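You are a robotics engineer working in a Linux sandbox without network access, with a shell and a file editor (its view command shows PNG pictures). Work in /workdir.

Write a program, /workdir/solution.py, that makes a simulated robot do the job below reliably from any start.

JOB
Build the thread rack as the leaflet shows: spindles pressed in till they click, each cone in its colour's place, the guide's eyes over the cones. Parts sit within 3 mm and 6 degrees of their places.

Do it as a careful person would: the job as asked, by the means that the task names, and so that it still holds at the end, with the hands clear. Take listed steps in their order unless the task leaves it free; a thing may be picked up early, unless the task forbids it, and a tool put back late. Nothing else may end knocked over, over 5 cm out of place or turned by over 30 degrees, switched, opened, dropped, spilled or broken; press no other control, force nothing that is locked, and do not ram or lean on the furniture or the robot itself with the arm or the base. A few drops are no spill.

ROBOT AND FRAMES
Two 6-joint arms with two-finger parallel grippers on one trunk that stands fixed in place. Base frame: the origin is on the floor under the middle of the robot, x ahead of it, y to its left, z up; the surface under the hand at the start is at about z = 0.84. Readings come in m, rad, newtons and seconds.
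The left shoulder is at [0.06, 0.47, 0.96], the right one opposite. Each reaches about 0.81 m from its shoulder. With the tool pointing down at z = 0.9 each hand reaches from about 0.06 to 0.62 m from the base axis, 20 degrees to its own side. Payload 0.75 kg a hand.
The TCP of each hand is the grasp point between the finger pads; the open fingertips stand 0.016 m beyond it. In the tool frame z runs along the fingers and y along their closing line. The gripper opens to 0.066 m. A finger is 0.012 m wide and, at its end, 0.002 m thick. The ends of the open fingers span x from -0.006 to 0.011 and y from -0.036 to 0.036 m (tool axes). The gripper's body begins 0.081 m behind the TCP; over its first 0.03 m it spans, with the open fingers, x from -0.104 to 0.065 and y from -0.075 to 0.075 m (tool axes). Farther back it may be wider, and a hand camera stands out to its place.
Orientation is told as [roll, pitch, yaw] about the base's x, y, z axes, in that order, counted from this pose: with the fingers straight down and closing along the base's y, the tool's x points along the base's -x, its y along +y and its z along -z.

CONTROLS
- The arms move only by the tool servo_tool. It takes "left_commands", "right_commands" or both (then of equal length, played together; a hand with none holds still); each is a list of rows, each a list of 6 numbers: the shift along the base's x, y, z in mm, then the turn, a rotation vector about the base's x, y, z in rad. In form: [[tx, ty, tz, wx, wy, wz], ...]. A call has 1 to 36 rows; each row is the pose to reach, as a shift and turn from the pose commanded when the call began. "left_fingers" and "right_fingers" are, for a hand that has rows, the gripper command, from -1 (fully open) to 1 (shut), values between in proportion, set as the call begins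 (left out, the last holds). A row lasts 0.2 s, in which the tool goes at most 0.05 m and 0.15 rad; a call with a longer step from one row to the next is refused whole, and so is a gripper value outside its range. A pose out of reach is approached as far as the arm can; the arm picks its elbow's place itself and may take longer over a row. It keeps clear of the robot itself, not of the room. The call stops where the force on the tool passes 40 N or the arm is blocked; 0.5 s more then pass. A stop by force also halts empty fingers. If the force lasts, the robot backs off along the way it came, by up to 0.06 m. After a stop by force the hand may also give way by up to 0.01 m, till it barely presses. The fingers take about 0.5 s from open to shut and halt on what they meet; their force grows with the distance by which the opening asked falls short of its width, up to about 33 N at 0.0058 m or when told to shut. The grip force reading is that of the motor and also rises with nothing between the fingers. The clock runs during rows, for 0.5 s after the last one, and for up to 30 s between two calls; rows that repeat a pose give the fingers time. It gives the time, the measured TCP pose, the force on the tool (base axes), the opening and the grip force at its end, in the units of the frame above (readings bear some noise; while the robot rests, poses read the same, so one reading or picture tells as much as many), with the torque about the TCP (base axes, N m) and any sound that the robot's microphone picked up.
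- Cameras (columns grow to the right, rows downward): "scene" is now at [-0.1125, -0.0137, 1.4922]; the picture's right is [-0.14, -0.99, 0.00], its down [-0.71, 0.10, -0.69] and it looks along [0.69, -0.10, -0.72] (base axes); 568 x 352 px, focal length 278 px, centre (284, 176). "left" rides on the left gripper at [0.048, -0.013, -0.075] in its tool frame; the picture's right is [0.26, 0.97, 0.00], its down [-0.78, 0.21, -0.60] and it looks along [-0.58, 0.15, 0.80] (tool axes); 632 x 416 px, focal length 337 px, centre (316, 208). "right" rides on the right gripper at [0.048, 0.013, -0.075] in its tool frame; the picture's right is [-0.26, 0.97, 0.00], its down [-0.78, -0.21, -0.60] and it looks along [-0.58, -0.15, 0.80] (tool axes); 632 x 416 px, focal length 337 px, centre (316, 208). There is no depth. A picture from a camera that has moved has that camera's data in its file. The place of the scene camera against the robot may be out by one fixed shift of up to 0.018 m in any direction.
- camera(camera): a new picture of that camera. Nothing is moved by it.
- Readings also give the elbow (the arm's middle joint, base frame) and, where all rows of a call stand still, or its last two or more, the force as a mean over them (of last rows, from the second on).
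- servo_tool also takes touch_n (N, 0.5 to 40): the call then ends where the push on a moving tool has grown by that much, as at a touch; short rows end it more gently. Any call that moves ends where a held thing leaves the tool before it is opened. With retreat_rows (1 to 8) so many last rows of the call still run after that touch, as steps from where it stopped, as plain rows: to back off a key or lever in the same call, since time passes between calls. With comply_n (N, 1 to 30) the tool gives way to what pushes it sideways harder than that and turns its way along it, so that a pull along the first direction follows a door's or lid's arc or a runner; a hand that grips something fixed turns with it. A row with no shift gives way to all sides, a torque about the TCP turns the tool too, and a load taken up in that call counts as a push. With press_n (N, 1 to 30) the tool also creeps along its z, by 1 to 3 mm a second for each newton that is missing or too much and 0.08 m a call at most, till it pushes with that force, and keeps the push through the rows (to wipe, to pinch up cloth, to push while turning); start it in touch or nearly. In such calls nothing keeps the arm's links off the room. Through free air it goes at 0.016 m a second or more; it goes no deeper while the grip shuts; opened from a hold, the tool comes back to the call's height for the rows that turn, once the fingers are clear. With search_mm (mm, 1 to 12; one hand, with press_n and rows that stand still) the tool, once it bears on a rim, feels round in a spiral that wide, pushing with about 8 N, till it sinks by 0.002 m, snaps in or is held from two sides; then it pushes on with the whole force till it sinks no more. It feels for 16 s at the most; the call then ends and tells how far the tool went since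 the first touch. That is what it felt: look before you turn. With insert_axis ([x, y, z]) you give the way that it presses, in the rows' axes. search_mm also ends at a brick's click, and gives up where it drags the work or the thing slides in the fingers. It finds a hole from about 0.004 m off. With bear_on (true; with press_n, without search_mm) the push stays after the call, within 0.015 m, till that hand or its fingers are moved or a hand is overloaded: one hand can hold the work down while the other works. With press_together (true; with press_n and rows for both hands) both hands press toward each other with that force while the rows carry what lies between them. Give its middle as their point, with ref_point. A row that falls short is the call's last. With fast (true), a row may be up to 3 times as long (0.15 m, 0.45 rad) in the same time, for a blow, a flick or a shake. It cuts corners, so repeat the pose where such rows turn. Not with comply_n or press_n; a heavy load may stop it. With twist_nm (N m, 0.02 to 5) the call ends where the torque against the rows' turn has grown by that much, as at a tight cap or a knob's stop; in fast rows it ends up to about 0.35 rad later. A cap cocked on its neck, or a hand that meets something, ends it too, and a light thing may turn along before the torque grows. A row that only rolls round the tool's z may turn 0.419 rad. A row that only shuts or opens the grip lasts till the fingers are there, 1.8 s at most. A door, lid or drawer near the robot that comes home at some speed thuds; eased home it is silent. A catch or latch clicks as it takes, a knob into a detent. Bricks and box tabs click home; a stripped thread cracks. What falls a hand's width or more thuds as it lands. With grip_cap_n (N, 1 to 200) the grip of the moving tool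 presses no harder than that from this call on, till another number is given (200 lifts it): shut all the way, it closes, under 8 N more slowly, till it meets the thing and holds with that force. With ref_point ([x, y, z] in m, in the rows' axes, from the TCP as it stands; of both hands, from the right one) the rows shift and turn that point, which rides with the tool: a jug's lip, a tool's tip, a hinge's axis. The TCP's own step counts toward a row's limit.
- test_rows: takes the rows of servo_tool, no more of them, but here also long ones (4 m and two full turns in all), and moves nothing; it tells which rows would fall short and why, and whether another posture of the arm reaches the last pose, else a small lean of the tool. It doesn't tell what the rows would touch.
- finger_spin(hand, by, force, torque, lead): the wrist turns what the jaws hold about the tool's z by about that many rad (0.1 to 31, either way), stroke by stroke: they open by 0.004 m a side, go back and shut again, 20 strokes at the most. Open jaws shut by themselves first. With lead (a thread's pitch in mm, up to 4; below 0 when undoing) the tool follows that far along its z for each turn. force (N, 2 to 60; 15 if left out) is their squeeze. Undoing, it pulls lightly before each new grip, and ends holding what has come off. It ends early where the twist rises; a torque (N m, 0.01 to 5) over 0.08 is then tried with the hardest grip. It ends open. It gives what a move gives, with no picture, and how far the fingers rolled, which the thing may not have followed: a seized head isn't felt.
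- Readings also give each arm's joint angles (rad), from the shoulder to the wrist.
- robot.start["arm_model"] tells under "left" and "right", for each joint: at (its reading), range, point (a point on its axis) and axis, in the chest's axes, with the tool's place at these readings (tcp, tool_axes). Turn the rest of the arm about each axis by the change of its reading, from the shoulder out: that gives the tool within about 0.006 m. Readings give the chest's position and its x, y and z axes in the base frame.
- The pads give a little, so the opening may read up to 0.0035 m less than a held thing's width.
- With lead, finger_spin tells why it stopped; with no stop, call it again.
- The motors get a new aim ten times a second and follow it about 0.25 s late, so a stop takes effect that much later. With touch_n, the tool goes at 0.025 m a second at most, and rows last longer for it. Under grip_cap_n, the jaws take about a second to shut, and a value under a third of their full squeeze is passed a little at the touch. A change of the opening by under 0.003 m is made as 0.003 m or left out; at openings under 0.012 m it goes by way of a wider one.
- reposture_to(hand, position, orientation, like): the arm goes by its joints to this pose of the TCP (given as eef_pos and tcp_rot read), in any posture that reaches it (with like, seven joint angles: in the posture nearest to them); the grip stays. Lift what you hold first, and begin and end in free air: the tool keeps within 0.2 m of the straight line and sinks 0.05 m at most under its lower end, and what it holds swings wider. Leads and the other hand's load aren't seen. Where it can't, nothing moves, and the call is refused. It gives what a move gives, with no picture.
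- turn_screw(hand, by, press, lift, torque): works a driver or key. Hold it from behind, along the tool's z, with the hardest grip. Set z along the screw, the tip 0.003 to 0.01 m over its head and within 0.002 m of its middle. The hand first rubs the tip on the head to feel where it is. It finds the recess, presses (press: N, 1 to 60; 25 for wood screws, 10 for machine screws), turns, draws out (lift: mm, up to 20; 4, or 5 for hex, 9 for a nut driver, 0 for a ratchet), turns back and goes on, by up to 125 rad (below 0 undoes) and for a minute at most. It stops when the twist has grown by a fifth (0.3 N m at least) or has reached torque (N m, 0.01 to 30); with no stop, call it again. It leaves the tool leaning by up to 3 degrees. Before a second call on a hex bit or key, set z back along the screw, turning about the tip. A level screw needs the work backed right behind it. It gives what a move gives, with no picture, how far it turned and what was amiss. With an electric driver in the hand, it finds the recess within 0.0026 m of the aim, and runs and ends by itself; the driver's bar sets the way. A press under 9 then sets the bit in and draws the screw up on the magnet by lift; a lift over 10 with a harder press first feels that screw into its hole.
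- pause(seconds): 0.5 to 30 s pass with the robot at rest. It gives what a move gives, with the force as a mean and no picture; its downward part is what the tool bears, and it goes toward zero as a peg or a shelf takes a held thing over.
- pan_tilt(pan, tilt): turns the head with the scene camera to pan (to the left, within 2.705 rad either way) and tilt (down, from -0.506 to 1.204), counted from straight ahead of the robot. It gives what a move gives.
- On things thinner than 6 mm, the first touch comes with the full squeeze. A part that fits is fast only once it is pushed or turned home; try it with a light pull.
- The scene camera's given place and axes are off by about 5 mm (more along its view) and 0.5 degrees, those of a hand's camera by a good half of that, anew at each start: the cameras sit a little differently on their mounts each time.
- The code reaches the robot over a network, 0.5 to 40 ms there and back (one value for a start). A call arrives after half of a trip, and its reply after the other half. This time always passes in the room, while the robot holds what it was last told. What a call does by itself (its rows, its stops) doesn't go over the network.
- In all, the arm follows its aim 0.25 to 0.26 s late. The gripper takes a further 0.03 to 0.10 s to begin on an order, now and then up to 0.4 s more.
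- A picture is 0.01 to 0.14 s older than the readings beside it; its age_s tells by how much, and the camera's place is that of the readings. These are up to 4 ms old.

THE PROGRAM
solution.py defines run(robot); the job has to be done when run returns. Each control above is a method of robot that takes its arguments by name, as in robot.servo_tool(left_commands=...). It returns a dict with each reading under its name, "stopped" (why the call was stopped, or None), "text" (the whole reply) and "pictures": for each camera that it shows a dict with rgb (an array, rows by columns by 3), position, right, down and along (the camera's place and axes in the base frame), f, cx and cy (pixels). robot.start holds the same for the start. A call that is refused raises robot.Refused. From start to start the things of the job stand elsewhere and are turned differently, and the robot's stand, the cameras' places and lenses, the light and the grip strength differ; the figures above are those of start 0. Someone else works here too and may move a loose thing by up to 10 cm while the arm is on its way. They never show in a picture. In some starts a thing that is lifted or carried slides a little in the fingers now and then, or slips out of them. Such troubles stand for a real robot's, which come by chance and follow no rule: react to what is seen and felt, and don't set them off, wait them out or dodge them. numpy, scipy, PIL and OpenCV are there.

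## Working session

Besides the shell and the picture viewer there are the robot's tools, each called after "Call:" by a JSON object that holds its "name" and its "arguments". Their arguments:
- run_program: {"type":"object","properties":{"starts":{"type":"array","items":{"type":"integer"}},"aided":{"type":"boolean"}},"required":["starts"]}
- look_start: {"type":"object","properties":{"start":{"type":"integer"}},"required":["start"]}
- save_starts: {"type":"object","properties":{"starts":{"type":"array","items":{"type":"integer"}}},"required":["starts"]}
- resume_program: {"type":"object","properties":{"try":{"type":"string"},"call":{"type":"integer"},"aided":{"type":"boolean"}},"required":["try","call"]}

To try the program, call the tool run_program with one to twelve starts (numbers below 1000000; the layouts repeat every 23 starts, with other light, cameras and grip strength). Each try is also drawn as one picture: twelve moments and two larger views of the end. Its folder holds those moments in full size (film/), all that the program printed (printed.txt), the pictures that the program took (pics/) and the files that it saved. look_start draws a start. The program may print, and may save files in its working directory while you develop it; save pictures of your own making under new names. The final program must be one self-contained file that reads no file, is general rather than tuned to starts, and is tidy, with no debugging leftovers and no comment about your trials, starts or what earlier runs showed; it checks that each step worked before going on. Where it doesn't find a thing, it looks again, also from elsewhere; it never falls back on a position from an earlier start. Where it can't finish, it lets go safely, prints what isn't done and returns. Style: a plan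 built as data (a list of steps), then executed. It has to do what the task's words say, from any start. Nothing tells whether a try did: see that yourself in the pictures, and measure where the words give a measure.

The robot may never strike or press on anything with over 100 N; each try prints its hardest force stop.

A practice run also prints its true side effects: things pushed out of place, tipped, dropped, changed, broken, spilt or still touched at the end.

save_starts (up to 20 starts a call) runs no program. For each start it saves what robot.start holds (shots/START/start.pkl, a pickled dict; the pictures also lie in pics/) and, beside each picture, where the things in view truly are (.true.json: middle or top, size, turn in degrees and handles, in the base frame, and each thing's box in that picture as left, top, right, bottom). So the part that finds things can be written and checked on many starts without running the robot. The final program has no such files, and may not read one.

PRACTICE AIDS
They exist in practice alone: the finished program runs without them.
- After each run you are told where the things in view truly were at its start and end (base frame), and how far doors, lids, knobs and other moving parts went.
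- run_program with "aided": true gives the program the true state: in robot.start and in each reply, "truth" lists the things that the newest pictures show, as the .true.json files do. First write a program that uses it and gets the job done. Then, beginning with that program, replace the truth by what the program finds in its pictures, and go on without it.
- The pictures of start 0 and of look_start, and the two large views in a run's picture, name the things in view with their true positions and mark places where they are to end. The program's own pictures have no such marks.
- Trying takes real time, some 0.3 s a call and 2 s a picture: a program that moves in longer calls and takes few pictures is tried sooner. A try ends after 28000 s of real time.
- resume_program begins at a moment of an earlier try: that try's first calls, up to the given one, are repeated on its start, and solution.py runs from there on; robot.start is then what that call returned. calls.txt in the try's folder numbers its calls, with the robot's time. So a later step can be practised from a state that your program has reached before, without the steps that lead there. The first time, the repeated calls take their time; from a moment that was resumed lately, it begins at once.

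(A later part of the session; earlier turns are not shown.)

```bash
cd /workdir && cat src/h_lookout.py
```

```text
# ---------------------------------------------------------------------------
# Looking round the cell, and finding things in it
# ---------------------------------------------------------------------------
FOUND_RATINGS = (0.65, 0.45)
SEARCH_AREA = np.array([[0.2, -0.85], [0.8, 0.65]])
SWEEP = [(x, y) for y in (0, 200, -200, 420, -420) for x in (-80, 130)]
GRID = 2 * MM
MAT_SPOTS = np.array(list(itertools.product(range(-135, 136, 18), range(-345, 346, 23), [0]))) * MM
RESTING_DOUBT = doubts((8, 8, 0.3), (0.3, 0.3, 10))
TIPPED_DOUBT = doubts((8, 8, 4), (12, 12, 10))
PERCHED_DOUBT = doubts(9, 12)
PERCHES = (8 * MM, 18 * MM)
SLID_DOUBT = doubts((3, 0.5, 3), (2, 4, 2))


class Lookout(Cell):
    def __init__(self, robot):
        super().__init__(robot)
        self.head = Body(self.belief, "scene")
        self.fingers = [finger for arm in self.arms for finger in arm.fingers.values()]
        self.disproved, self.casts = [], {}

    def blockers(self, view, *without):
        """All that may hide things in a view, as (shape, pose, margin)."""
        limbs = [(*solid, 8 * MM) for arm in self.arms if arm is not view.arm for solid in arm.solids()[:-2]]
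        return limbs + [(b.shape, b.pose, b.rim) for b in self.located + self.fingers if b not in without]

    def unhidden(self, view, points, *without):
        """Which of these points a view shows."""
        shown, eye = view.shows(view.project(points)), view.camera.pose[:3, 3]
        for shape, where, margin in self.blockers(view, *without):
            back = inverse(where)
            shown[shown] = ~shape.hides(apply(back, points[shown]), apply(back, eye), margin + 2 * MM)
        return shown

    def balance(self, view):
        """Takes the colour cast out of a picture, going by the mat."""
        points = apply(self.board.pose, MAT_SPOTS)
        columns, rows = view.project(points[self.unhidden(view, points, self.board)]).round().astype(int).T
        if len(rows) >= 30:
            self.casts[view.camera] = np.median(view.tints[rows, columns], 0) - MAT_TINT
        view.tints -= self.casts.get(view.camera, 0)

    def snapshot(self, arm):
        camera = arm.camera if arm else self.head
        picture = self.robot.camera(camera=camera.name)["pictures"][camera.name]
        if camera.offset is None:
            axes = Rotation.from_matrix(np.c_[picture["right"], picture["down"], picture["along"]]).as_matrix()
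            camera.put(pose(picture["position"], axes), doubts(10, 0.5))
        return View(picture, camera, arm)

    def study(self, view, bodies, fresh=()):
        """Fits bodies to a picture; view.sights tells how well each was seen."""
        view.sights.update(Observation(view, bodies, self.blockers(view, *bodies)).refine(fresh))

    def look(self, arm=None):
        """Takes a picture with a hand's camera or, with no arm, the head's, and brings the belief up to it."""
        view = self.snapshot(arm)
        self.study(view, self.placed + (self.fingers if arm else []))
        self.balance(view)
        loose = [thing for thing in self.placed if thing.kind.loose and not thing.mounted
                 and thing.parent not in self.arms]
        doubted = [thing for thing in loose if thing.known and view.misses(thing, 0.6) and view.sees(thing)]
        for thing in loose:
            back_in_sight = view.sees(thing, 0.6) and not self.is_phantom(view, thing.kind, thing.middle)
            thing.missing = view.misses(thing, 0.6) or (thing.missing and not back_in_sight)
            if arm and thing.missing and thing.parent and view.shows(view.project(thing.middle)):
                self.seek_above(view, thing)
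            if thing.missing and thing.lost_at is None:
                thing.lost_at = thing.middle
        self.disproved += [(thing.kind, thing.middle) for thing in loose if arm and view.misses(thing)]
        self.seek(view)
        for thing in doubted:
            thing.missing = False
        for thing in self.located if arm else ():
            thing.seen_close |= view.sees(thing, 0.6)
            if thing in loose and view.sees(thing) and not thing.kind.stances and lean(thing.pose) > 45 * DEG:
                self.compare_ends(view, thing)
        return view

    def compare_ends(self, view, thing):
        """Takes a lying rod to be the other way round once the pictures, most of all the close ones, speak for it."""
        other_way = thing.pose @ pose(2 * thing.shape.middle, rot(X, math.pi))
        this, other = (self.try_guess(view, thing, where, PERCHED_DOUBT / 4)[0] for where in (thing.pose, other_way))
        thing.right_way_round += (this - other) / norm(thing.middle - view.camera.pose[:3, 3]) ** 2
        if thing.right_way_round < 0:
            thing.right_way_round *= -1
            thing.put(other_way, PERCHED_DOUBT / 3, about=pose(thing.middle))
            self.study(view, [thing], [thing])

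    def vantage(self, arm, points, distances, steepness, obstacles):
        """Joint angles from which a hand's camera sees most of these points, at about this angle from above."""
        target, mount = points.mean(0), inverse(arm.pose) @ arm.camera.pose
        outward = heading(target - arm.shoulder)
        tools = []
        for distance, aside, tilt in itertools.product(distances, range(-75, 76, 15), range(5, 111, 10)):
            axes = grip_axes(outward + aside * DEG, tilt * DEG)
            tools.append(pose(target - axes @ apply(mount, unit([0, -0.22, 1]) * distance), axes))
        tools = np.array(tools)
        q = arm.angles_for(tools)
        tools, q = tools[joint_room(q) > 0.05], q[joint_room(q) > 0.05]
        eyes = tools @ mount
        sight = target - eyes[:, :3, 3]
        cost = (np.abs(np.arccos(-unit(sight)[:, Z]) - steepness) + 4 * np.abs(norm(sight) - distances[0])
                + 0.08 * norm(q - arm.q))
        best = []
        for batch in np.array_split(np.argsort(cost), 4):
            if len(best) < 20 and len(batch):
                room = clearance(arm, q[batch], WIDEST, obstacles)
                cost[batch] += 100 * np.maximum(TRAVEL_ROOM - 2 * MM - room, 0)
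                best = sorted([*best, *batch[room > 12 * MM]], key=cost.__getitem__)[:30]
        for i in best:
            local = apply(inverse(eyes[i]), points)
            hidden = (np.abs(local[:, :2]) > local[:, 2:] * [0.88, 0.56]).any(1)
            for shape, where in obstacles + arm.solids(q[i], WIDEST)[-2:]:
                back = inverse(where)
                hidden |= shape.hides(apply(back, points), apply(back, eyes[i, :3, 3]), 0)
            cost[i] += 3 * hidden.mean()
        return q[min(best, key=cost.__getitem__)] if best else None

    def inspect(self, arm, spot, steepness=0.2):
        """Looks at a spot with a hand's camera. Returns the view, or None if the hand cannot get there."""
        q = self.vantage(arm, np.atleast_2d(spot), (0.3, 0.24, 0.36), steepness, self.obstacles())
        if q is None:
            return None
        self.make_way(arm, q, WIDEST)
        path = self.route(arm, q, WIDEST)
        if path is None:
            return None
        arm.follow(path, WIDEST)
        return self.look(arm)

    def find_board(self, view):
        """Locates the board by its mat."""
        xs, ys = (np.arange(*ends, 4 * MM) for ends in SEARCH_AREA.T)
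        ground = np.dstack([*np.meshgrid(xs, ys, indexing="ij"), np.full((len(xs), len(ys)), BOARD_TOP)])
        for tint in MAT_IN_ANY_LIGHT:
            mat = cv2.remap(view.likeness(tint), view.project(ground).astype(np.float32), None, cv2.INTER_LINEAR) > 0.2
            labels, count = ndimage.label(ndimage.binary_opening(ndimage.binary_closing(mat, None, 2), None, 2))
            for label in range(1, count + 1):
                centre, sides, angle = cv2.minAreaRect((ground[labels == label, :2] / MM).astype(np.float32))
                if norm(np.sort(sides) * MM - 2 * BOARD_HALF) < 0.06:
                    yaw = wrap(angle * DEG + (sides[0] > sides[1]) * math.pi / 2, math.pi)
                    where = pose([*np.array(centre) * MM, BOARD_TOP], rot(Z, yaw))
                    self.board.put(where, doubts((50, 50, 0.2), (0.05, 0.05, 3)))
                    return True
        return False

    def resting(self, shape, rotation, spot):
        """How a shape rests with its middle over a spot, perhaps tipped over an edge, and the doubts of that pose."""
        points, height, deviations = (shape.skin - shape.middle) @ rotation.T, TABLE, RESTING_DOUBT
        for floor in self.located:
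            if floor.kind.floor and floor.shape is not shape:
                far_corner, back = floor.shape.solids[0].corners.max(0), inverse(floor.pose)
                top = floor.pose[Z, 3] + far_corner[Z]
                low = np.vstack([np.zeros(3), points[points[:, Z] <= points[:, Z].min() + abs(top - height)]])
                outside = (np.abs(apply(back, low + [*spot[:2], top])) - far_corner)[:, :2].max(1)
                if outside[0] < 0:
                    height = top
                elif outside.min() < -2 * MM:
                    outward = -unit(low[outside < 0].mean(0) * [1, 1, 0])
                    span = (low @ outward).max() - (low[outside < 0] @ outward).max()
                    tip = turn(np.cross(UP, outward) * math.atan2(top - height, span))
                    rotation, points = tip @ rotation, points @ tip.T
                if outside[0] > -8 * MM and outside.min() < 6 * MM:
                    deviations = TIPPED_DOUBT
        return pose([*spot[:2], height - points[:, Z].min()] - rotation @ shape.middle, rotation), deviations

    def ground(self, view, kind):
        """The pixels of a grid over the area of a kind, and whether the view shows each spot unhidden."""
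        xs, ys = (np.arange(*ends, GRID) for ends in kind.area.T)
        height = kind.anchor[Z] if kind.stances else kind.girth / 2
        points = apply(self.board.pose, np.dstack([*np.meshgrid(xs, ys), np.full((len(ys), len(xs)), height)]))
        coarse = points[::2, ::2]
        shown = self.unhidden(view, coarse.reshape(-1, 3), *[thing for thing in self.things if thing.kind.floor])
        shown = shown.reshape(coarse.shape[:2]).repeat(2, 0).repeat(2, 1)
        return view.project(points).astype(np.float32), shown[:len(ys), :len(xs)]

    def seeds(self, view, kind):
        """(pixel, stances, worth) where a thing of this kind may be: its colour is there, or a rod stands out."""
        pixels, shown = self.ground(view, kind)
        size = kind.girth / GRID
        if kind.stances:
            likeness = cv2.remap(view.likeness(kind.tint), pixels, None, cv2.INTER_LINEAR) * shown
            blobs = cv2.GaussianBlur(likeness, (0, 0), size / 4) - 0.6 * cv2.GaussianBlur(likeness, (0, 0), size)
            return [(pixels[spot], kind.stances, 1.0) for spot in peaks(blobs, 0.08, size, 9)]
        scores, headings = rod_scores(cv2.remap(view.rgb, pixels, None, cv2.INTER_LINEAR), shown,
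                                      kind.shape.height / GRID, size)
        headings = (headings + heading(self.board.pose[:3, X])) / DEG
        return [(pixels[spot], turned(90, [headings[spot]]), min(1, scores[spot] / 0.42))
                for spot in peaks(scores, 0.25, 3 * size, 6)]

    def guesses(self, view, kind):
        """(rating, pose, doubts, worth of the seed) for a thing of this kind at each seed, the best first."""
        shape, found = kind.shape, []
        own_fingers = [(*solid, 1 * MM) for solid in view.arm.solids()[-2:]] if view.arm else []

        def placed(pixel, rotation):
            height = BOARD_TOP + kind.anchor[Z] * abs(rotation[Z, Z])
            for _ in range(3):
                middle = view.point_at(pixel, height) + rotation @ (shape.middle - kind.anchor)
                where, deviations = self.resting(shape, rotation, middle)
                height = apply(where, kind.anchor)[Z]
            return where, deviations

        def slid(pixel, rotation, repeats):
            before, _ = placed(pixel, rotation)
            pixels, normals, depth, _ = view.lay_out(view.trace(shape, before, own_fingers), before)
            if len(pixels) < 12:
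                return 0.0, before, RESTING_DOUBT
            reach = int(0.7 * view.focal * min(shape.size, 2 * kind.girth) / depth.mean()) + 2
            score, shift = view.slide(pixels, normals, reach)[0]
            where, deviations = placed(pixel + shift, rotation)
            if repeats and norm(gap(before, where)[3:]) > 4 * DEG:
                return slid(pixel + shift, rotation, repeats - 1)
            return score * kind.plausibility(view, where), where, deviations

        for seed, stances, worth in self.seeds(view, kind):
            rated = sorted((slid(seed, rotation, 1) for rotation in stances), key=lambda guess: -guess[0])
            found += [(score * worth, where, deviations, worth) for score, where, deviations in rated[:3] if score > 0]
        return sorted(found, key=lambda guess: -guess[0])

    def try_guess(self, view, thing, where, deviations, holder=None, reaches=NEAR_REACHES):
        """Fits a thing from a guessed pose and rates the fit; the belief is left as it was."""
        kept = self.belief.value.copy(), self.belief.cov.copy(), dict(vars(thing))
        blockers = self.blockers(view, thing)
        self.belief.cov[:] = 0
        thing.put(where, deviations, holder, holder.pose if holder else pose(apply(where, thing.shape.middle)))
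        support, count = Observation(view, [thing], blockers).refine([thing], reaches)[thing]
        where = thing.pose
        self.belief.value, self.belief.cov, thing.__dict__ = kept
        return support * min(1, count / 25), where

    def is_phantom(self, view, kind, middle):
        """Whether the head sees a thing where a hand's camera has found none."""
        return not view.arm and any(kind is other and norm(middle - spot) < 20 * MM for other, spot in self.disproved)

    def credibility(self, view, kind, where):
        """What a fit's rating is worth: by its colour, by how much of it shows, and by whether it can be there."""
        shape, middle = kind.shape, apply(where, kind.shape.middle)
        body = apply(where, np.vstack([shape.skin, kind.anchor]))
        if min(other.shape.distance(apply(inverse(other.pose), body)).min() for other in self.located) < -4.5 * MM:
            return 0.0
        twins = [other for other in self.located if other.kind is kind and norm(other.middle - middle) < 0.7 * kind.girth]
        if twins or body[:, Z].min() < TABLE - 4 * MM or self.is_phantom(view, kind, middle):
            return 0.0
        shown, whole = (len(view.trace(shape, where, blockers).points) for blockers in (self.blockers(view), []))
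        return kind.plausibility(view, where) * min(1.0, 0.45 + 0.7 * shown / max(whole, 1))

    def improve(self, view, thing, support, where):
        """Tries poses near a middling fit, since the thing may be perched on something."""
        middle = pose(thing.shape.middle)
        for _ in range(8):
            if 0.35 < support < 0.8:
                guess = where @ middle @ small_move(self.dice.normal(0, PERCHED_DOUBT / 2)) @ inverse(middle)
                support, where = max((support, where), self.try_guess(view, thing, guess, PERCHED_DOUBT, reaches=WIDE_REACHES),
                                     key=lambda fit: fit[0])
        return support, where

    def candidates(self, view, lost):
        """(rating, pose, doubts) of fits for lost things of one kind, the best first. They are likelier near
        where they were lost. A hand's camera also tries them perched on something."""
        def nearness(where):
            middle = apply(where, thing.shape.middle)
            distances = [0 if t.lost_at is None else norm((middle - t.lost_at)[:2]) for t in lost]
            return np.interp(min(distances), [0.12, 0.25], [1, 0.8 if thing.kind.tint else 0.6])

        def rated(support, where, deviations, worth):
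            rating = support * worth * nearness(where) * self.credibility(view, thing.kind, where)
            return rating, where, deviations, support, worth

        found, thing = [], lost[0]
        may_perch = view.arm and thing.kind.grips
        guesses = sorted(self.guesses(view, thing.kind), key=lambda guess: -guess[0] * nearness(guess[1]))
        for _, guess, deviations, worth in guesses[:2 * len(lost) + 3]:
            support, where = self.try_guess(view, thing, guess, deviations)
            found.append(rated(support, where, deviations, worth))
            sight = view.camera.pose[:3, 3] - apply(guess, thing.shape.middle)
            for height in PERCHES if may_perch and support < 0.75 else ():
                perched = moved(guess, sight * height / sight[Z])
                support, where = self.try_guess(view, thing, perched, PERCHED_DOUBT, reaches=WIDE_REACHES)
                found.append(rated(support - 0.1, where, PERCHED_DOUBT, worth))
        for rating, where, _, support, worth in sorted(found, key=lambda fit: -fit[0])[:2] if may_perch else ():
            if rating > 0.3:
                support, where = self.improve(view, thing, support, where)
                found.append(rated(support - 0.1, where, PERCHED_DOUBT, worth))
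        return [fit[:3] for fit in sorted(found, key=lambda fit: -fit[0])]

    def seek(self, view):
        """Seeks all lost things in a picture, first the plain ones, which may hide part of the others."""
        kinds = dict.fromkeys(thing.kind for thing in self.things if thing.kind.loose)
        for needed, kind in itertools.product(FOUND_RATINGS, kinds):
            lost = [thing for thing in self.things if thing.kind is kind and not thing.known and not thing.mounted]
            for rating, where, deviations in self.candidates(view, lost) if lost else ():
                if not lost or rating < needed or not self.credibility(view, kind, where):
                    continue
                middle = apply(where, kind.shape.middle)
                thing = min(lost, key=lambda t: 0.2 if t.offset is None else norm(t.middle - middle))
                if not view.sees(thing) or rating > view.sights[thing][0] * kind.plausibility(view, thing.pose) + 0.08:
                    lost.remove(thing)
                    thing.put(where, deviations * [4, 4, 1, 1, 1, 1], about=pose(middle))
                    thing.seen_close, thing.right_way_round = False, 0.0
                    self.study(view, [thing], [thing])

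    def seek_above(self, view, thing):
        """Finds a thing that is not in its seat because it has stuck on the way down."""
        tried = [self.try_guess(view, thing, lifted(thing.pose, height), PERCHED_DOUBT, reaches=WIDE_REACHES)
                 for height in np.arange(0, thing.depth + 10 * MM, 5 * MM)]
        best = sorted(tried, key=lambda fit: -fit[0])[:3]
        support, where = max((self.improve(view, thing, *fit) for fit in best), key=lambda fit: fit[0])
        if support > 0.7 and norm((apply(where, thing.shape.middle) - thing.middle)[:2]) < 12 * MM:
            thing.depth = max(0.0, thing.depth - where[Z, 3] + thing.pose[Z, 3])
            thing.put(where, PERCHED_DOUBT / 2, thing.parent, pose(apply(where, thing.shape.middle)))
            self.study(view, [thing], [thing])

    def swung_poses(self, view, arm, start):
        """(score, pose) for the thing in a hand, swung about the line on which the fingers close."""
        thing, blockers, plane = arm.held, self.blockers(view, arm.held), arm.pose[:3, [X, Z]]
        for angle in range(-30, 31, 3):
            where = arm.pose @ pose(rotation=rot(Y, angle * DEG)) @ inverse(arm.pose) @ start
            pixels, normals, _, rates = view.lay_out(view.trace(thing.shape, where, blockers), where)
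            if len(pixels) >= 12:
                slopes = rates[..., :3].mean(0) @ plane
                for score, shift in view.slide(pixels, normals, 45, 1)[:2]:
                    slid = plane @ np.linalg.solve(slopes.T @ slopes + 600 ** 2 * np.eye(2), slopes.T @ shift)
                    yield score - 4 * norm(slid), moved(where, slid)

    def sunk_poses(self, view, arm, start):
        """(score, pose) for the thing in a hand, slid along its own axis."""
        thing, blockers = arm.held, self.blockers(view, arm.held)
        poses, scores = [start @ pose(UP * height) for height in np.arange(-45, 30, 1.0) * MM], []
        for where in poses:
            pixels, normals, _, _ = view.lay_out(view.trace(thing.shape, where, blockers), where)
            offsets, clear = view.nearest_edges(pixels, normals, 3) if len(pixels) else (0, 0)
            scores.append(np.sum(clear * np.exp(-0.5 * (offsets / 2.5) ** 2) - 0.4))
        return [(scores[i], poses[i]) for i in np.flatnonzero(scores == ndimage.maximum_filter1d(scores, 5))]

    def refit_held(self, view, arm, gripped):
        """Finds a thing anew that may have slid or swung in the fingers from this pose in the tool's axes."""
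        def evidence(where):
            trace = view.trace(thing.shape, where, self.blockers(view, thing))
            return (view.support(trace, where) - 0.4) * min(len(trace.points), 150)

        thing = arm.held
        for poses, needed in ((self.sunk_poses, 0.65), (self.swung_poses, 0.65), (self.sunk_poses, 0.9)):
            if view.misses(thing, needed):
                start = arm.pose @ gripped if needed < 0.9 else thing.pose
                guesses = sorted(poses(view, arm, start), key=lambda guess: -guess[0])[:4]
                tried = [self.try_guess(view, thing, where, SLID_DOUBT, arm, WIDE_REACHES) for _, where in guesses]
                support, where = max(tried, key=lambda fit: evidence(fit[1]), default=(0, None))
                if support > max(0.45, view.sights[thing][0] + 0.03) and evidence(where) > evidence(thing.pose) + 6:
                    thing.put(where, SLID_DOUBT, arm, arm.pose)
                    self.study(view, [thing], [thing])

    def turn_head(self, pan, tilt):
        self.robot.pan_tilt(pan=pan, tilt=tilt)
        self.head.offset = None

    def inspect_in_turn(self, sights, enough):
        """Looks at one (spot, steepness) after another with the nearest hand that gets there, till it is enough."""
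        for spot, steepness in sights:
            for arm in sorted(self.arms, key=lambda arm: norm(spot - arm.shoulder)):
                if enough():
                    return
                if not arm.held and self.inspect(arm, spot, steepness):
                    break

    def search(self, things):
        """Looks for lost things from one place after another, till one of them is found."""
        for arm in self.arms:
            self.park(arm)
        self.look()
        sights = list(itertools.product([t.lost_at for t in things if t.lost_at is not None], (0.2, 0.6)))
        sights += [(apply(self.board.pose, np.array([x, y, 20]) * MM), 0.3) for x, y in SWEEP]
        self.inspect_in_turn(sights, lambda: any(thing.known for thing in things))

    def make_sure_of(self, thing):
        """Finds a thing, and has a hand's camera bear out what only the head has seen."""
        for _ in range(2):
            if not thing.known:
                self.search([thing])
            if thing.known:
                self.inspect_in_turn([(thing.middle, 0.2), (thing.middle, 0.6)],
                                     lambda: thing.seen_close or not thing.known)
            if thing.known or thing.offset is None:
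                return
```

```bash
cd /workdir && cat src/i_kinds.py src/j_planner.py; cat dev/x5.py dev/hooks.py dev/state.py dev/dbg.py
```

```text
# ---------------------------------------------------------------------------
# The kinds of things: how they look, rest and are gripped
# ---------------------------------------------------------------------------
TIP_MIDDLE = 4.5
LOWER_TIP, UPPER_TIP = (-0.5, 15.4), (9.5, 16.3)


@dataclasses.dataclass(frozen=True)
class Grip:
    """A way to grip a thing, in mm and degrees: the point `pinch` (x, z) of the tool goes to the thing's `spot`.
    A grip that `gives` serves to pass the thing to the other hand. The fingers `dip` lower, if the ground lets them."""
    spot: tuple
    pinch: tuple
    tilts: range
    best_tilt: float
    width: float
    opening: float
    gives: bool = False
    azimuth: float = 0
    cost: float = 0
    dip: float = 0


@dataclasses.dataclass(frozen=True)
class Hold:
    """The tool's pose in a thing's own axes."""
    pose: np.ndarray
    grip: Grip
    cost: float


@dataclasses.dataclass(frozen=True, eq=False)
class Kind:
    shape: Shape
    grips: tuple = ()
    symmetry: int = 36
    tint: Tint = None
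    girth: float = 0.0
    stances: tuple = ()
    rests: tuple = ()
    coloured: slice = dataclasses.field(default_factory=lambda: slice(None))
    area: np.ndarray = dataclasses.field(default_factory=lambda: TABLE_AREA)
    floor: bool = False
    soft: bool = False

    @property
    def loose(self):
        return bool(self.stances or self.grips)

    def anchor(self):
        return np.vstack([solid.corners for solid in self.shape.solids[self.coloured]]).mean(0)

    def turns(self):
        """The turns about its own z that leave the thing as it is."""
        return np.array([pose(rotation=rot(Z, 2 * math.pi * i / self.symmetry)) for i in range(self.symmetry)])

    def holds(self):
        holds = []
        for grip in self.grips:
            for tilt, camera_below in itertools.product(grip.tilts, (False, True)):
                axes = grip_axes(grip.azimuth * DEG, tilt * DEG) @ rot(Z, math.pi * camera_below)
                pinch = [2 * TIP_MIDDLE - grip.pinch[0] if camera_below else grip.pinch[0], 0, grip.pinch[1]]
                holds.append(Hold(pose((grip.spot - axes @ pinch) * MM, axes), grip,
                                  grip.cost + abs(tilt - grip.best_tilt) / 40 + 2.5 * camera_below))
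        return holds

    def plausibility(self, view, where):
        if not self.tint:
            return 1.0
        return min(1, 1.6 * view.tinted(self, where)) * (1 if lean(where) < 45 * DEG else 0.85)


def turned(tilt, headings):
    return tuple(rot(Z, a * DEG) @ rot(Y, tilt * DEG) for a in headings)


UPRIGHT = turned(0, [0])
ALL_ROUND = range(0, 360, 15)
BLACK = Tint((-0.06, 0.07, -0.4), (0.1, 0.1, 0.55))
GREY = Tint((-0.07, 0.06, 0.45), (0.07, 0.05, 0.35))
CREAM = Tint((-0.02, -0.04, 0.92), (0.1, 0.1, 0.25))
THREADS = {"red": Tint((0.93, 0.04, -0.2), (0.3, 0.2, 0.5)), "yellow": Tint((0.17, -0.85, 0.3), (0.2, 0.35, 0.6)),
           "blue": Tint((-0.34, 0.6, 0.0), (0.2, 0.2, 0.6))}

BASE_KIND = Kind(BASE, (), 1, CREAM, 0.11, turned(0, range(-48, 49, 6)), coloured=slice(1),
                 area=np.outer([-0.9, 0.9], BOARD_HALF), floor=True)
SPINDLE_KIND = Kind(SPINDLE, (Grip((0, 0, 36), (3.5, 5), range(25, 86, 5), 45, 10, 32),
                              Grip((0, 0, 54), (3.5, 5), range(25, 86, 5), 45, 10, 32, cost=0.8),
                              Grip((0, 0, 72), (3.5, 5), range(25, 86, 5), 45, 10, 32, cost=2),
                              Grip((3.5, 0, 38), UPPER_TIP, range(40, 86, 5), 60, 10, 28, cost=2)),
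                    girth=0.01, rests=turned(90, range(0, 360, 90)))
PAD_KIND = Kind(PAD, (Grip((0, 0, 5.5), (1.5, 12), range(0, 51, 5), 25, 55.8, 66, dip=1.5),), 36, GREY, 0.05,
                UPRIGHT, UPRIGHT, soft=True)
HOLDER_KIND = Kind(HOLDER, (Grip((0, 0, 21), (3, 9), range(0, 91, 6), 30, 33, 56),), 36, BLACK, 0.034,
                   UPRIGHT + turned(97, ALL_ROUND), UPRIGHT)
CONE_KINDS = {colour: Kind(CONE, (Grip((0, 0, 62), (3.5, 6), range(30, 91, 5), 50, 45, 66),), 36, tint, 0.045,
                           UPRIGHT + turned(95.7, ALL_ROUND), UPRIGHT, slice(1, 2)) for colour, tint in THREADS.items()}
MAST_KIND = Kind(MAST, tuple(Grip((x, 0, z), pinch, range(45, 96, 5), 70, 12, 34, gives=z < 150, cost=cost)
                             for z in (185, 170, 105, 90) for x, pinch, cost in ((0, (3.5, 4), 0), (4.5, UPPER_TIP, 1))),
                 4, girth=0.012, rests=turned(90, range(0, 360, 90)))
GUIDE_KIND = Kind(GUIDE, (Grip((2, 0, 13.5), LOWER_TIP, range(20, 56, 5), 45, 21.4, 40),
                          Grip((3, 0, 16.5), LOWER_TIP, range(60, 96, 5), 70, 21.4, 40),
                          Grip((0, 45, 2.5), LOWER_TIP, range(5, 46, 10), 25, 9, 30, gives=True, azimuth=-90),
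                          Grip((0, -45, 2.5), LOWER_TIP, range(5, 46, 10), 25, 9, 30, gives=True, azimuth=90)),
                  1, BLACK, 0.018, turned(0, range(-90, 91, 6)), turned(0, (-30, 0, 30)), slice(2))
# ---------------------------------------------------------------------------
# Choosing arms and grips that take a thing from where it is to its seat
# ---------------------------------------------------------------------------
STANDOFF = 55 * MM
HOVER = 20 * MM
DETOUR_COST = 5.0
FAILURE_COST = 2.5


@dataclasses.dataclass(frozen=True)
class Seat:
    """A thing's place in the axes of its host, how far it slides down to it, how well it must be aimed,
    and the forces to press it home with. A host that `tips` may be left leaning in its own seat."""
    host: Thing
    offset: np.ndarray
    depth: float
    play: float
    forces: tuple = ()
    clicks: bool = False
    tips: bool = False

    @property
    def pose(self):
        return self.host.pose @ self.offset

    def off_plumb(self, thing):
        """The level shift that brings a thing to where this seat is when the host stands upright."""
        return ((self.host.parent.pose @ self.host.offset @ self.offset) - thing.pose)[:3, 3] * [1, 1, 0]


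class Station:
    """A pose at which an arm grips or lets go of a thing, and what each hold costs there.
    The fingers may come close to the ground, but keep away from the other obstacles."""

    def __init__(self, arm, kind, holds, where, rise, ground, others, failures):
        self.arm, self.holds, self.where, self.rise, self.others, self.known = arm, holds, where, rise, others, {}
        self.ground, self.slack = ground + [(kind.shape, where)], 1.0 if len(holds) == 1 else 0.0
        self.tools = tools = where @ kind.turns @ np.array([hold.pose for hold in holds])[:, None]
        self.q = q = arm.angles_for([tools, backed(tools, STANDOFF / 2.5), backed(tools, STANDOFF),
                                     pose(UP * rise) @ tools])
        room, sweep = joint_room(q).min(0), np.abs(q - q[0]).max((0, -1))
        self.costs = (6 * np.maximum(0.3 - room, 0) + 4 * np.abs(tools[..., Z, Y]) + sweep
                      + 0.25 * np.abs(q[0, ..., 3]) + 0.1 * np.abs(q[0, ..., 5]))
        for failed in failures:
            self.costs += FAILURE_COST * (norm(q[0] - failed) < 0.4)
        self.costs[(room < 0.05 - 0.06 * self.slack) | (sweep > 1.1 + 0.2 * self.slack)] = np.inf
        self.bounds = self.costs.min(1)

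    def best(self, index):
        """Cost and tool pose of the best way round to use a hold."""
        if index not in self.known:
            usable = np.argsort(self.costs[index])[:max(1, np.isfinite(self.costs[index]).sum())]
            q, opening = self.q[:, index, usable], self.holds[index].grip.opening * MM
            low = clearance(self.arm, q[:3].reshape(-1, 6), opening, self.ground).reshape(3, -1).min(0)
            room = clearance(self.arm, q.reshape(-1, 6), opening, self.others).reshape(4, -1).min(0)
            costs = self.costs[index, usable] + 200 * np.maximum(15 * MM - room, 0)
            costs += (1 - self.slack) * 500 * np.maximum(1 * MM - low, 0)
            costs[(low < -(1 + 4 * self.slack) * MM) | (room < (2 - 3 * self.slack) * MM)] = np.inf
            self.known[index] = costs.min(), self.tools[index, usable[costs.argmin()]]
        return self.known[index]


class InHand:
    """Stands for the station at which a thing was gripped, once it is in the hand."""
    bounds = np.zeros(1)

    def __init__(self, arm):
        self.arm, self.holds = arm, [Hold(inverse(arm.held.pose) @ arm.pose, arm.grip, 0.0)]

    def best(self, _):
        return 0.0, self.arm.pose


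@dataclasses.dataclass
class Leg:
    """One arm carries a thing from one station to the next."""
    cost: float
    source: Station
    target: Station
    index: int

    @property
    def arm(self):
        return self.source.arm

    @property
    def hold(self):
        return self.source.holds[self.index]

    @property
    def end(self):
        """The thing's pose at the target, turned as the hand will have it."""
        return self.target.best(self.index)[1] @ inverse(self.hold.pose)


def cheapest_leg(source, target, giving=(False,)):
    own = np.array([hold.cost if hold.grip.gives in giving else np.inf for hold in source.holds])
    bounds, best = own + source.bounds + target.bounds, Leg(np.inf, source, target, 0)
    for index in np.argsort(bounds):
        if bounds[index] >= best.cost:
            break
        cost = own[index] + source.best(index)[0]
        if cost < best.cost and cost + target.best(index)[0] < best.cost:
            best = Leg(cost + target.best(index)[0], source, target, index)
    return best


def cost_of(legs):
    return sum(leg.cost for leg in legs) + DETOUR_COST * (len(legs) - 1)


def cheapest(legs):
    return min(legs, key=lambda leg: leg.cost)


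class Planner(Lookout):
    def __init__(self, robot):
        super().__init__(robot)
        self.failures = {arm: [] for arm in self.arms}

    def station(self, arm, thing, where, rise, holds=None, extra=(), without=None):
        floors = [other for other in self.placed if other.kind.floor or other is thing.parent]
        ground = self.furniture[:2] + [(floor.shape, floor.pose) for floor in floors]
        others = self.obstacles(thing, without, *floors)[2:] + list(extra)
        return Station(arm, thing.kind, holds or thing.kind.holds, where, rise, ground, others, self.failures[arm])

    def sources(self, thing, without=None):
        """Where each arm would get a thing from."""
        if thing.parent in self.arms:
            return [InHand(thing.parent)]
        rise = HOVER + (thing.depth if thing.parent else 10 * MM)
        return [self.station(arm, thing, thing.pose, rise, without=without) for arm in self.arms]

    def leg_to(self, thing, sources, where, rise, giving=(False,)):
        return cheapest(cheapest_leg(source, self.station(source.arm, thing, where, rise, source.holds), giving)
                        for source in sources)

    def free_spots(self, thing, shunned=None):
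        """Poses in which a thing could rest with room round it, well apart, those best in reach first."""
        grid = np.array(list(itertools.product(range(-132, 121, 12), range(-516, 517, 12), [0]))) * MM
        spots, found, chosen = apply(self.board.pose, grid), [], []
        reach = np.max([norm(spots[:, :2] - arm.shoulder[:2]) for arm in self.arms], axis=0)
        for rotation in thing.kind.rests:
            skin = (thinned(thing.shape.skin, 12 * MM) - thing.shape.middle) @ rotation.T
            points = (spots[:, None] + skin - UP * skin[:, Z].min()).reshape(-1, 3)
            room = np.min([other.shape.distance(apply(inverse(other.pose), points)).reshape(len(spots), -1).min(1)
                           for other in self.placed if other not in (thing, self.board)], axis=0)
            on_mat = (np.abs(grid[:, None, :2] + skin[:, :2]) < BOARD_HALF).all(2)
            usable = (room > 7 * MM) & ((on_mat.mean(1) > 0.8) | ~on_mat.any(1) & (np.abs(grid[:, Y]) > 0.43))
            usable &= (grid[:, X] + skin[:, X].min() > TABLE_AREA[0, X] + 0.02)
            costs = reach + 3 * np.maximum(30 * MM - room, 0)
            if shunned is not None:
                costs += 3 * np.maximum(0.2 - norm(spots - shunned), 0)
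            found += [(costs[i], spots[i], rotation) for i in np.flatnonzero(usable)]
        for _, spot, rotation in sorted(found, key=lambda entry: entry[0]):
            apart = (15 + len(chosen)) * MM
            if all(norm(spot - other) > apart for other, turned in chosen if turned is rotation):
                chosen.append((spot, rotation))
        return [self.resting(thing.shape, rotation, spot)[0] for spot, rotation in chosen]

    def relays(self, thing, sources, targets):
        """Ways on which the thing is set down and gripped anew."""
        count = 0
        for spot in self.free_spots(thing):
            first = self.leg_to(thing, sources, spot, HOVER, (False, True))
            if first.cost < np.inf:
                middles = [self.station(arm, thing, spot, HOVER) for arm in self.arms]
                legs = [first, cheapest(map(cheapest_leg, middles, targets))]
                if thing.kind.grips[-1].gives and legs[1].cost > DETOUR_COST + 2:
                    legs = min([legs] + [[first] + way for way in self.handovers(thing, middles, targets)], key=cost_of)
                yield legs
                count += cost_of(legs) < np.inf
                if count == 5:
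                    return

    def handovers(self, thing, sources, targets):
        """Ways on which one hand passes the thing to the other in the air."""
        sources = [source for source in sources
                   if any(hold.grip.gives and source.bounds[i] < np.inf for i, hold in enumerate(source.holds))]
        for source, x, y, yaw in itertools.product(sources, (0.38, 0.46), (-0.06, 0.06), (-45, 0, 45)):
            meeting = pose((x, y, 1.06 - thing.shape.height / 2.5), rot(Z, yaw * DEG))
            first = self.leg_to(thing, [source], meeting, 0, (True,))
            if first.cost < np.inf:
                q = first.arm.angles_for(first.target.best(first.index)[1])
                yield [first, self.takeover(thing, first.arm, q, first.end, targets)]

    def takeover(self, thing, giver, q, where, targets):
        """The leg of the hand that takes a thing over from a giver whose joints stand at q."""
        taken = self.station(giver.partner, thing, where, 0, extra=giver.solids(q, 34 * MM))
        return cheapest_leg(taken, targets[self.arms.index(giver.partner)])

    def targets(self, thing, seat):
        return [self.station(arm, thing, seat.pose, seat.depth + HOVER) for arm in self.arms]

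    def plan_legs(self, thing, seat, without=None):
        """The cheapest way to take a thing to its seat, if need be as though another thing were not there."""
        sources = self.sources(thing, without)
        ways = [[self.leg_to(thing, sources, seat.pose, seat.depth + HOVER)]]
        for detours in (self.handovers, self.relays):
            if min(map(cost_of, ways)) > DETOUR_COST + (2 if len(ways) == 1 else 12):
                ways += detours(thing, sources, self.targets(thing, seat))
        return min(ways, key=cost_of)
body=real_run

# ---- dev hooks ----
import pickle,time,traceback,os,base64,zlib
np.set_printoptions(precision=1,suppress=True,linewidth=220)
DETAIL=[];SAVE=True;OUT='.'
def note(*a): DETAIL.append(' '.join(map(str,a)))
class Log:
    def __init__(s,robot):
        s.truth={};s.robot=robot;s.start=robot.start;s.Refused=robot.Refused;s.log=[];s.add('start',{},robot.start)
    def add(s,n,k,r):
        if 'left_eef_pos' in r: s.last=r
        if r.get('truth'): s.truth={'now':r['truth']}
        r=dict(r)
        if SAVE: r['pictures']={c:{**p,'rgb':cv2.imencode('.png',p['rgb'])[1]} for c,p in (r.get('pictures') or {}).items()}
        s.log.append((n,k,r))
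    def __getattr__(s,n):
        def f(**k):
            r=getattr(s.robot,n)(**k);s.add(n,k,r)
            extra=[l for l in r['text'].split('\n') if l and (not l.startswith(('left','right','chest','head','t:','truth','force stops so far','Force stops so far')) or 'of reach' in l)] if n!='camera' else []
            extra=[l for l in extra if not l.startswith('Played') or len(l)>60]
            extra=[l for l in extra if not l.startswith('stops so far')]
            if extra and n not in('reposture_to','pan_tilt'): note('   #%d'%(len(s.log)-1),n,{a:b for a,b in k.items() if 'commands' not in a},' | '.join(extra)[:400])
            return r
        return f
def terr(job,t):
    e=truth_error(t,getattr(job.robot,'truth',{}).get('now',[]))
    return '' if e is None or norm(e[0])>60 else str(e[0].round().astype(int)).replace('  ',' ').replace('[ ','[')
_look=Lookout.look;LOOKS={}
def look(self,arm=None,*a,**k):
    t0=time.time();st=dump_state(self);st['c']=st['c'].astype(np.float32);LOOKS[len(self.robot.log)]=(arm and arm.name,st)
    v=_look(self,arm,*a,**k);n=len(self.robot.log)-1
    note('#%d look %s %.1fs'%(n,arm.name if arm else 'head',time.time()-t0),' '.join('%s%d/%d%s'%(t.name[:3],100*v.sights[t][0],v.sights[t][1],terr(self,t) if ERRS else '') for t in self.things+self.fingers if v.sights.get(t,(0,0))[1]>=12 and t.name!='stand'),
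         'LOST:' if any(not t.known for t in self.things) else '',*[t.name for t in self.things if not t.known])
    cv2.imwrite(OUT+'/o%04d.jpg'%n,overlay(self,v),[1,88])
    return v
Lookout.look=look
ERRS=True
STATES={}
def mark(job,label):
    n=len(job.robot.log)-1;STATES[n]=(label,dump_state(job));note('== call',n,'t=%.0f'%job.robot.last['t'],label)
def dev_run(robot,body):
    L=Log(robot);t0=time.time()
    try: body(L)
    except Exception: print(traceback.format_exc()[-1500:])
    finally:
        print('calls',len(L.log),'pics',sum(n=='camera' for n,_,_ in L.log),'t',L.last['t'],'real %.0f'%(time.time()-t0))
        open(OUT+'/detail.txt','w').write('\n'.join(DETAIL)+'\n')
        if SAVE: pickle.dump(L.log,open('log.pkl','wb'));pickle.dump(STATES,open('states.pkl','wb'));pickle.dump(LOOKS,open('looks.pkl','wb'))
_step=Arm.step
def step(self,goal):
    m=_step(self,goal);note('      step %s z %.1f miss'%(self.name[0],goal[2,3]*1000),m*1000,'F',self.force,'w %.1f'%(self.width*1000));return m
Arm.step=step
def rel(job,t,seat):
    g=gap(seat,t.pose);return 'rel %s tilt %s sd %s'%(g[:3]*1000,swing(seat[:3,2],t.pose[:3,2])/DEG,np.sqrt(np.diag(t.doubt(t.pose[:3,3],job.base)))*1000)
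def truths(job,name):
    return [(x['centre'],x['tilt'],x['foot_top_z']) for x in job.robot.truth.get('now',[]) if x['name']==name]

def show(l):
    h=l.hold
    return '%s%d/%d(%.1f)'%(l.arm.name[0].upper(),math.acos(-h.pose[2,2])/DEG+.5,h.grip.spot[2],l.cost)+('*' if h.pose[2,0]<-.01 else '')
def spy(cls,name,text=lambda self,r,*a:'',marked=False):
    f=getattr(cls,name)
    def g(self,*a,**k):
        t0=time.time();r=f(self,*a,**k);note('  >',name,'#%d'%(len(self.robot.log)-1),'%.1fs'%(time.time()-t0),text(self,r,*a))
        if marked: mark(self,name)
        return r
    setattr(cls,name,g)
spy(Planner,'plan_legs',lambda s,r,t,*a:t.name+' '+'+'.join(map(show,r)))
spy(Handler,'grasp',lambda s,r,t,l:'%s %s w %.1f F %.0f'%(r,t.name,l.arm.width*1000,l.arm.squeeze))
spy(Handler,'watch',lambda s,r,*a:str(r and r.name))
spy(Handler,'enter',lambda s,r,a,seat:rel(s,a.held,seat.pose))
for _n in('set_down','hand_over','clear_the_way','recover'): spy(Handler,_n)
spy(Lookout,'search');_rf=Lookout.refit_held
def refit_held(self,v,a,g):
    p=a.held.pose;_rf(self,v,a,g);d=gap(p,a.held.pose)
    if norm(d)>0: note('  > refit_held','%.0fmm/%.0fdeg'%(norm(d[:3])*1e3,norm(d[3:])/DEG),terr(self,a.held),'0%.0fmm%.2f'%(norm(d[:3])*1e3,v.sights[a.held][0]))
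Lookout.refit_held=refit_held
spy(Arm,'push',lambda s,r,t,p,F:'%s %s F %s %s'%(F,gap(t,s.pose)[:3]*1000,s.force,s.heard))
spy(Handler,'leave_in_seat',lambda s,r,a,seat,o:str(seat.off_plumb(s.guide)*1000) if seat.tips else '')
_print=print
def print(*a): _print(*a);note('!!',*a)
_carry_out=Job.carry_out
def carry_out(self,step):
    if step in self.done: return
    _carry_out(self,step);mark(self,'%s %s %s'%(step.part,step.place,gap(self.seat(step).pose,self.done[step].pose)[:3]*1000))
Job.carry_out=carry_out
_survey=Job.survey
def survey(self):
    if RESUME: return load_state(self,RESUME[1])
    _survey(self);mark(self,'surveyed')
Job.survey=survey
real_run=run
def dump_state(job):
    bodies=[job.head]+job.things+job.fingers+[a.camera for a in job.arms];allb=bodies+job.arms
    ix=lambda b:None if b is None else allb.index(b)
    return dict(v=job.belief.value.copy(),c=job.belief.cov.copy(),b=[(b.offset,ix(b.parent),(b.missing,getattr(b,'depth',0),getattr(b,'mounted',0),b.may_move,getattr(b,'lost_at',None))) for b in bodies],
      a=[(a.q,a.aim,a.planned,ix(a.held),a.width) for a in job.arms],g=[a.held.kind.grips.index(a.grip) if a.held else None for a in job.arms],m=[(k.part,k.place,ix(t)) for k,t in job.done.items()],f=[p for _,p in job.furniture])
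def load_state(job,s):
    bodies=[job.head]+job.things+job.fingers+[a.camera for a in job.arms];allb=bodies+job.arms
    ob=lambda i:None if i is None else allb[i]
    job.belief.value,job.belief.cov=s['v'].copy(),s['c'].copy()
    for b,(o,p,c) in zip(bodies,s['b']): b.offset,b.parent=o,ob(p);b.missing,b.depth,b.mounted=c[:3];b.may_move=c[3] if len(c)>3 else b.may_move;b.lost_at=c[4] if len(c)>4 else None
    for a,(q,aim,e,h,w) in zip(job.arms,s['a']): a.q,a.aim,a.planned,a.held,a.width=q,aim,e,ob(h),w
    job.done={Step(a,b):ob(i) for a,b,i in s.get('m',[])}
    for a,g in zip(job.arms,s.get('g',[])): a.grip=None if g is None else a.held.kind.grips[g]
    for a in job.arms:
        if a.held and a.grip and a.held.kind.soft: a.held.shape=Squashed(a.held.kind.shape,a.held.offset[Y,:3],(a.width+PADS_GIVE)/a.grip.width/MM)
    job.furniture[1:]=list(zip([TABLE_TOP,LEAFLET],s['f'][-2:]))
def overlay(cell,view,sc=2):
    im=cv2.resize((255*(view.rgb[...,::-1]/255)**.8).astype(np.uint8),None,fx=sc,fy=sc,interpolation=cv2.INTER_CUBIC)
    bodies=cell.placed+([f for a in cell.arms for f in a.fingers.values()] if view.arm else [])
    placed=[(b,(b.shape,b.pose,b.rim)) for b in bodies]
    for b in bodies:
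        tr=view.trace(b.shape,b.pose,cell.blockers(view,b))
        if not len(tr.points): continue
        uv=view.project(apply(b.pose,tr.points));s=view.sights.get(b,(0,0))
        c=(0,255,0) if s[0]>.3 else (0,0,255)
        for p in uv: im[int(round(p[1]*sc+(sc-1)/2)):,int(round(p[0]*sc+(sc-1)/2)):][:sc//2+1,:sc//2+1]=c
        if len(uv)>10: cv2.putText(im,'%d/%d'%(s[0]*100,s[1]),tuple((uv.min(0)*sc).astype(int)),0,.25*sc,(255,0,255),1,cv2.LINE_AA)
    return im
TRUE_NAMES={'pad':'cone pad','holder':'cone holder','cone':'cone of thread','mast':'square mast','guide':'thread guide','spindle':'spindle','base':'thread rack base'}
def truth_error(t,truth):
    c=[x for x in truth if x['name']==TRUE_NAMES.get(t.name.split()[-1])]
    if not c or t.offset is None: return None
    x=min(c,key=lambda x:norm(t.middle-x['centre']));return (t.middle-x['centre'])*1000,lean(t.pose)/DEG,x['tilt']
```

```bash
cd /workdir/dev && export OMP_NUM_THREADS=1 OPENBLAS_NUM_THREADS=1 && cat t3.py && (timeout 560 python3 t3.py 0 1 2 3 4 5 6 7 8 9 10 11 > /tmp/t3a.txt 2>&1 & timeout 560 python3 t3.py 12 13 14 15 16 17 18 19 20 21 22 > /tmp/t3b.txt 2>&1; wait); cat /tmp/t3a.txt /tmp/t3b.txt
```

```text
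exec(open('/workdir/dev/tw.py').read())
def show(l):
    if l.cost==np.inf: return 'NONE'
    h=l.hold
    return '%s%d/%d(%.1f)'%(l.arm.name[0].upper(),math.acos(-h.pose[2,2])/DEG+.5,h.grip.spot[2],l.cost)+('*' if h.pose[2,0]<-.01 else '')
for s in map(int,sys.argv[1:]):
    j=true_world(s);out=[];t0=time.time()
    for step in PLAN:
        seat=j.seat(step);ts=[t for t in j.things if t.name==step.part and t not in j.done.values()]
        ways=[(j.plan_legs(t,seat),t) for t in ts if t.known] if os.environ.get('ONLY',step.part)==step.part else []
        legs,t=min(ways,key=lambda w:cost_of(w[0]),default=([],ts[0]));j.done[step]=t
        if legs: out.append(step.part[:3]+':'+'+'.join(map(show,legs)))
        t.put(seat.pose,doubts(0,0),seat.host)
    print(s,(j.board.pose[:2,3]*100).round(),'%.0fs'%(time.time()-t0),' '.join(out),flush=True)
0 [46. -9.] 27s spi:R45/36(1.0) spi:R45/36(1.0) spi:L40/36(1.1) pad:L25/5(0.6)+R20/5(1.4) pad:L25/5(0.7)+R25/5(1.7) pad:L30/5(3.2) hol:R36/21(1.4) hol:R18/21(1.7) hol:R36/21(3.5) red:R50/62(1.1) yel:R65/62(3.8) blu:R50/62(1.0) mas:L70/90(1.1)+R70/170(1.2) gui:R50/13(1.5)
1 [46. -4.] 137s spi:R45/36(1.1) spi:L45/36(1.0) spi:L40/36(1.0) pad:L25/5(0.7)+R20/5(1.5) pad:L45/5(2.8) pad:L35/5(1.2) hol:R48/21(2.0) hol:R30/21(1.3) hol:R30/21(1.3) red:R50/62(1.1) yel:R50/62(1.0) blu:R50/62(1.0) mas:L95/185(5.2) gui:R65/16(5.3)*
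2 [ 51. -14.] 13s spi:R40/36(1.0) spi:R45/36(1.0) spi:L45/36(2.0) pad:R35/5(2.6) pad:R35/5(3.4) pad:L45/5(3.0) hol:R36/21(1.4) hol:R30/21(1.3) hol:R18/21(1.5) red:R45/62(1.2) yel:R50/62(1.0) blu:R50/62(1.0) mas:L70/90(1.1)+R70/185(1.3) gui:R50/13(1.6)
3 [51. -4.] 101s spi:R45/36(1.6) spi:L45/36(1.5) spi:L40/36(1.1) pad:L25/5(0.7)+R35/5(1.6) pad:L45/5(5.4) pad:L35/5(1.3) hol:R48/21(3.5) hol:R36/21(1.5) hol:R18/21(3.2) red:R60/62(1.5) yel:R50/62(1.0) blu:R50/62(1.0) mas:L70/90(1.1)+R80/185(1.7) gui:R45/13(1.0)+L35/2(1.2)+R80/16(4.0)
4 [51.  1.] 31s spi:L50/54(3.7) spi:L45/36(1.0) spi:L40/36(1.0) pad:L25/5(0.6)+R25/5(2.9) pad:L40/5(2.4) pad:L35/5(1.3) hol:L42/21(1.9) hol:R48/21(2.1) hol:R30/21(3.6) red:R65/62(4.2) yel:R50/62(1.1) blu:R50/62(1.1) mas:L85/170(3.1) gui:R35/2(1.2)+L90/16(5.2)
5 [46. -9.] 33s spi:R45/36(1.0) spi:R45/36(1.0) spi:L40/36(1.1) pad:L25/5(0.7)+R20/5(1.4) pad:L25/5(0.8)+R25/5(1.7) pad:L30/5(2.1) hol:R36/21(1.4) hol:R30/21(1.3) hol:R24/21(1.5) red:R50/62(1.1) yel:R50/62(1.0) blu:R50/62(1.0) mas:L70/90(1.1)+R70/170(1.2) gui:R50/13(1.5)
6 [46. -9.] 26s spi:R45/36(1.0) spi:R45/36(1.0) spi:L40/36(1.1) pad:R35/5(2.6) pad:L25/5(0.8)+R25/5(1.7) pad:NONE hol:R36/21(1.3) hol:R30/21(1.2) hol:R18/21(1.9) red:R50/62(1.1) yel:R65/62(3.7) blu:R50/62(0.9) mas:L70/90(1.1)+R70/170(1.2) gui:R50/13(1.5)
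7 [51. -4.] 127s spi:R45/36(1.6) spi:L45/36(1.5) spi:L40/36(1.1) pad:L25/5(0.6)+R35/5(1.8) pad:L45/5(5.0) pad:L35/5(3.1) hol:R48/21(4.3) hol:R36/21(1.5) hol:R36/21(2.9) red:R60/62(1.5) yel:R50/62(1.0) blu:R50/62(1.0) mas:L70/90(1.1)+R80/185(1.7) gui:R45/13(1.0)+L35/2(1.2)+R80/16(4.0)
12 [ 46. -19.] 14s spi:R45/36(0.9) spi:R45/36(0.9) spi:R40/36(1.1) pad:R20/5(1.8) pad:R45/5(3.3) pad:L50/5(6.0) hol:R30/21(1.1) hol:R30/21(1.2) hol:R6/21(1.4) red:R50/62(1.0) yel:R50/62(0.9) blu:R50/62(1.2) mas:L70/90(1.2)+R70/170(1.2) gui:R45/13(1.4)
13 [ 46. -14.] 17s spi:R45/36(0.9) spi:R45/36(1.0) spi:L40/36(1.3) pad:R40/5(5.4) pad:L25/5(0.6)+R35/5(1.8) pad:L40/5(2.1) hol:R30/21(1.1) hol:R30/21(1.2) hol:R30/21(1.2) red:R50/62(1.1) yel:R60/62(3.1) blu:R50/62(0.9) mas:L70/90(1.1)+R70/170(1.2) gui:R45/13(1.3)
14 [51. -4.] 101s spi:R45/36(1.6) spi:L45/36(1.5) spi:L40/36(1.1) pad:L25/5(0.6)+R35/5(1.6) pad:L45/5(5.1) pad:L35/5(1.2) hol:L48/21(2.3) hol:R36/21(1.4) hol:R30/21(1.3) red:R60/62(1.4) yel:R50/62(1.0) blu:R50/62(1.0) mas:L70/90(1.1)+R80/185(1.7) gui:R45/13(1.0)+L35/2(1.2)+R80/16(4.0)
15 [46. -9.] 35s spi:R45/36(1.0) spi:R45/36(1.0) spi:L40/36(1.1) pad:R40/5(3.7) pad:L50/5(7.5) pad:L35/5(1.5) hol:R36/21(1.4) hol:R18/21(1.8) hol:R6/21(1.5) red:R50/62(1.1) yel:R50/62(1.0) blu:R50/62(1.0) mas:L70/90(1.1)+R70/170(1.2) gui:R50/13(1.5)
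16 [46. -9.] 31s spi:R40/36(1.1) spi:R45/36(1.0) spi:L40/36(1.1) pad:L25/5(0.7)+R20/5(1.4) pad:L25/5(0.9)+R25/5(1.7) pad:L45/5(3.1) hol:R36/21(1.4) hol:R30/21(1.3) hol:R12/21(1.5) red:R50/62(1.1) yel:R50/62(1.0) blu:R60/62(3.6)* mas:L70/90(1.1)+R70/170(1.2) gui:R50/13(1.5)
17 [ 46. -14.] 29s spi:R40/36(1.0) spi:R45/36(1.0) spi:L40/36(1.3) pad:L25/5(0.9)+R35/5(1.4) pad:L25/5(0.9)+R15/5(1.5) pad:L45/5(7.4)* hol:R30/21(1.1) hol:R24/21(1.4) hol:R6/21(1.4) red:R50/62(1.1) yel:R65/62(3.6) blu:R50/62(0.9) mas:L70/90(1.1)+R70/170(1.2) gui:R45/13(1.4)
18 [46. -9.] 27s spi:R45/36(1.0) spi:R45/36(1.0) spi:L40/36(1.1) pad:R40/5(3.1) pad:L25/5(0.8)+R25/5(1.7) pad:L30/5(2.9) hol:R36/21(1.4) hol:R30/21(1.3) hol:R0/21(1.6) red:R50/62(1.1) yel:R50/62(1.0) blu:R50/62(0.9) mas:L70/90(1.1)+R70/170(1.2) gui:R50/13(1.5)
19 [ 46. -19.] 21s spi:R45/36(0.9) spi:R45/36(0.9) spi:R40/36(1.1) pad:L25/5(0.6)+R35/5(1.2) pad:L25/5(0.8)+R15/5(1.4) pad:L50/5(7.6)* hol:R30/21(1.1) hol:R30/21(1.3) hol:R6/21(1.3) red:R50/62(1.0) yel:R50/62(0.9) blu:R50/62(0.9) mas:L70/90(1.2)+R70/170(1.2) gui:R45/13(1.4)
20 [51. -4.] 115s spi:R45/36(1.6) spi:L45/36(1.5) spi:L40/36(1.1) pad:L25/5(0.6)+R35/5(1.6) pad:L45/5(5.4) pad:NONE hol:R48/21(3.4) hol:R36/21(1.5) hol:R36/21(2.7) red:R60/62(1.5) yel:R50/62(1.0) blu:R70/62(1.6) mas:L70/90(1.1)+R80/185(1.7) gui:R45/13(1.0)+L35/2(1.2)+R80/16(4.0)
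21 [46. -9.] 41s spi:R45/36(1.0) spi:R45/36(1.0) spi:L40/36(1.1) pad:L25/5(0.6)+R20/5(1.4) pad:L25/5(0.8)+R25/5(1.7) pad:L35/5(1.2) hol:R36/21(1.4) hol:R30/21(1.2) hol:R6/21(1.6) red:R50/62(1.1) yel:R50/62(1.0) blu:R75/62(2.1) mas:L70/90(1.1)+R70/170(1.2) gui:R50/13(1.5)
22 [46. -9.] 35s spi:R45/36(1.0) spi:R45/36(1.0) spi:L40/36(1.1) pad:L25/5(0.6)+R20/5(1.4) pad:L25/5(0.8)+R25/5(1.7) pad:L35/5(1.3) hol:R36/21(1.4) hol:R30/21(1.3) hol:R30/21(2.1) red:R50/62(1.1) yel:R70/62(3.7) blu:R50/62(0.9) mas:L70/90(1.1)+R70/170(1.2) gui:R50/13(1.5)
```

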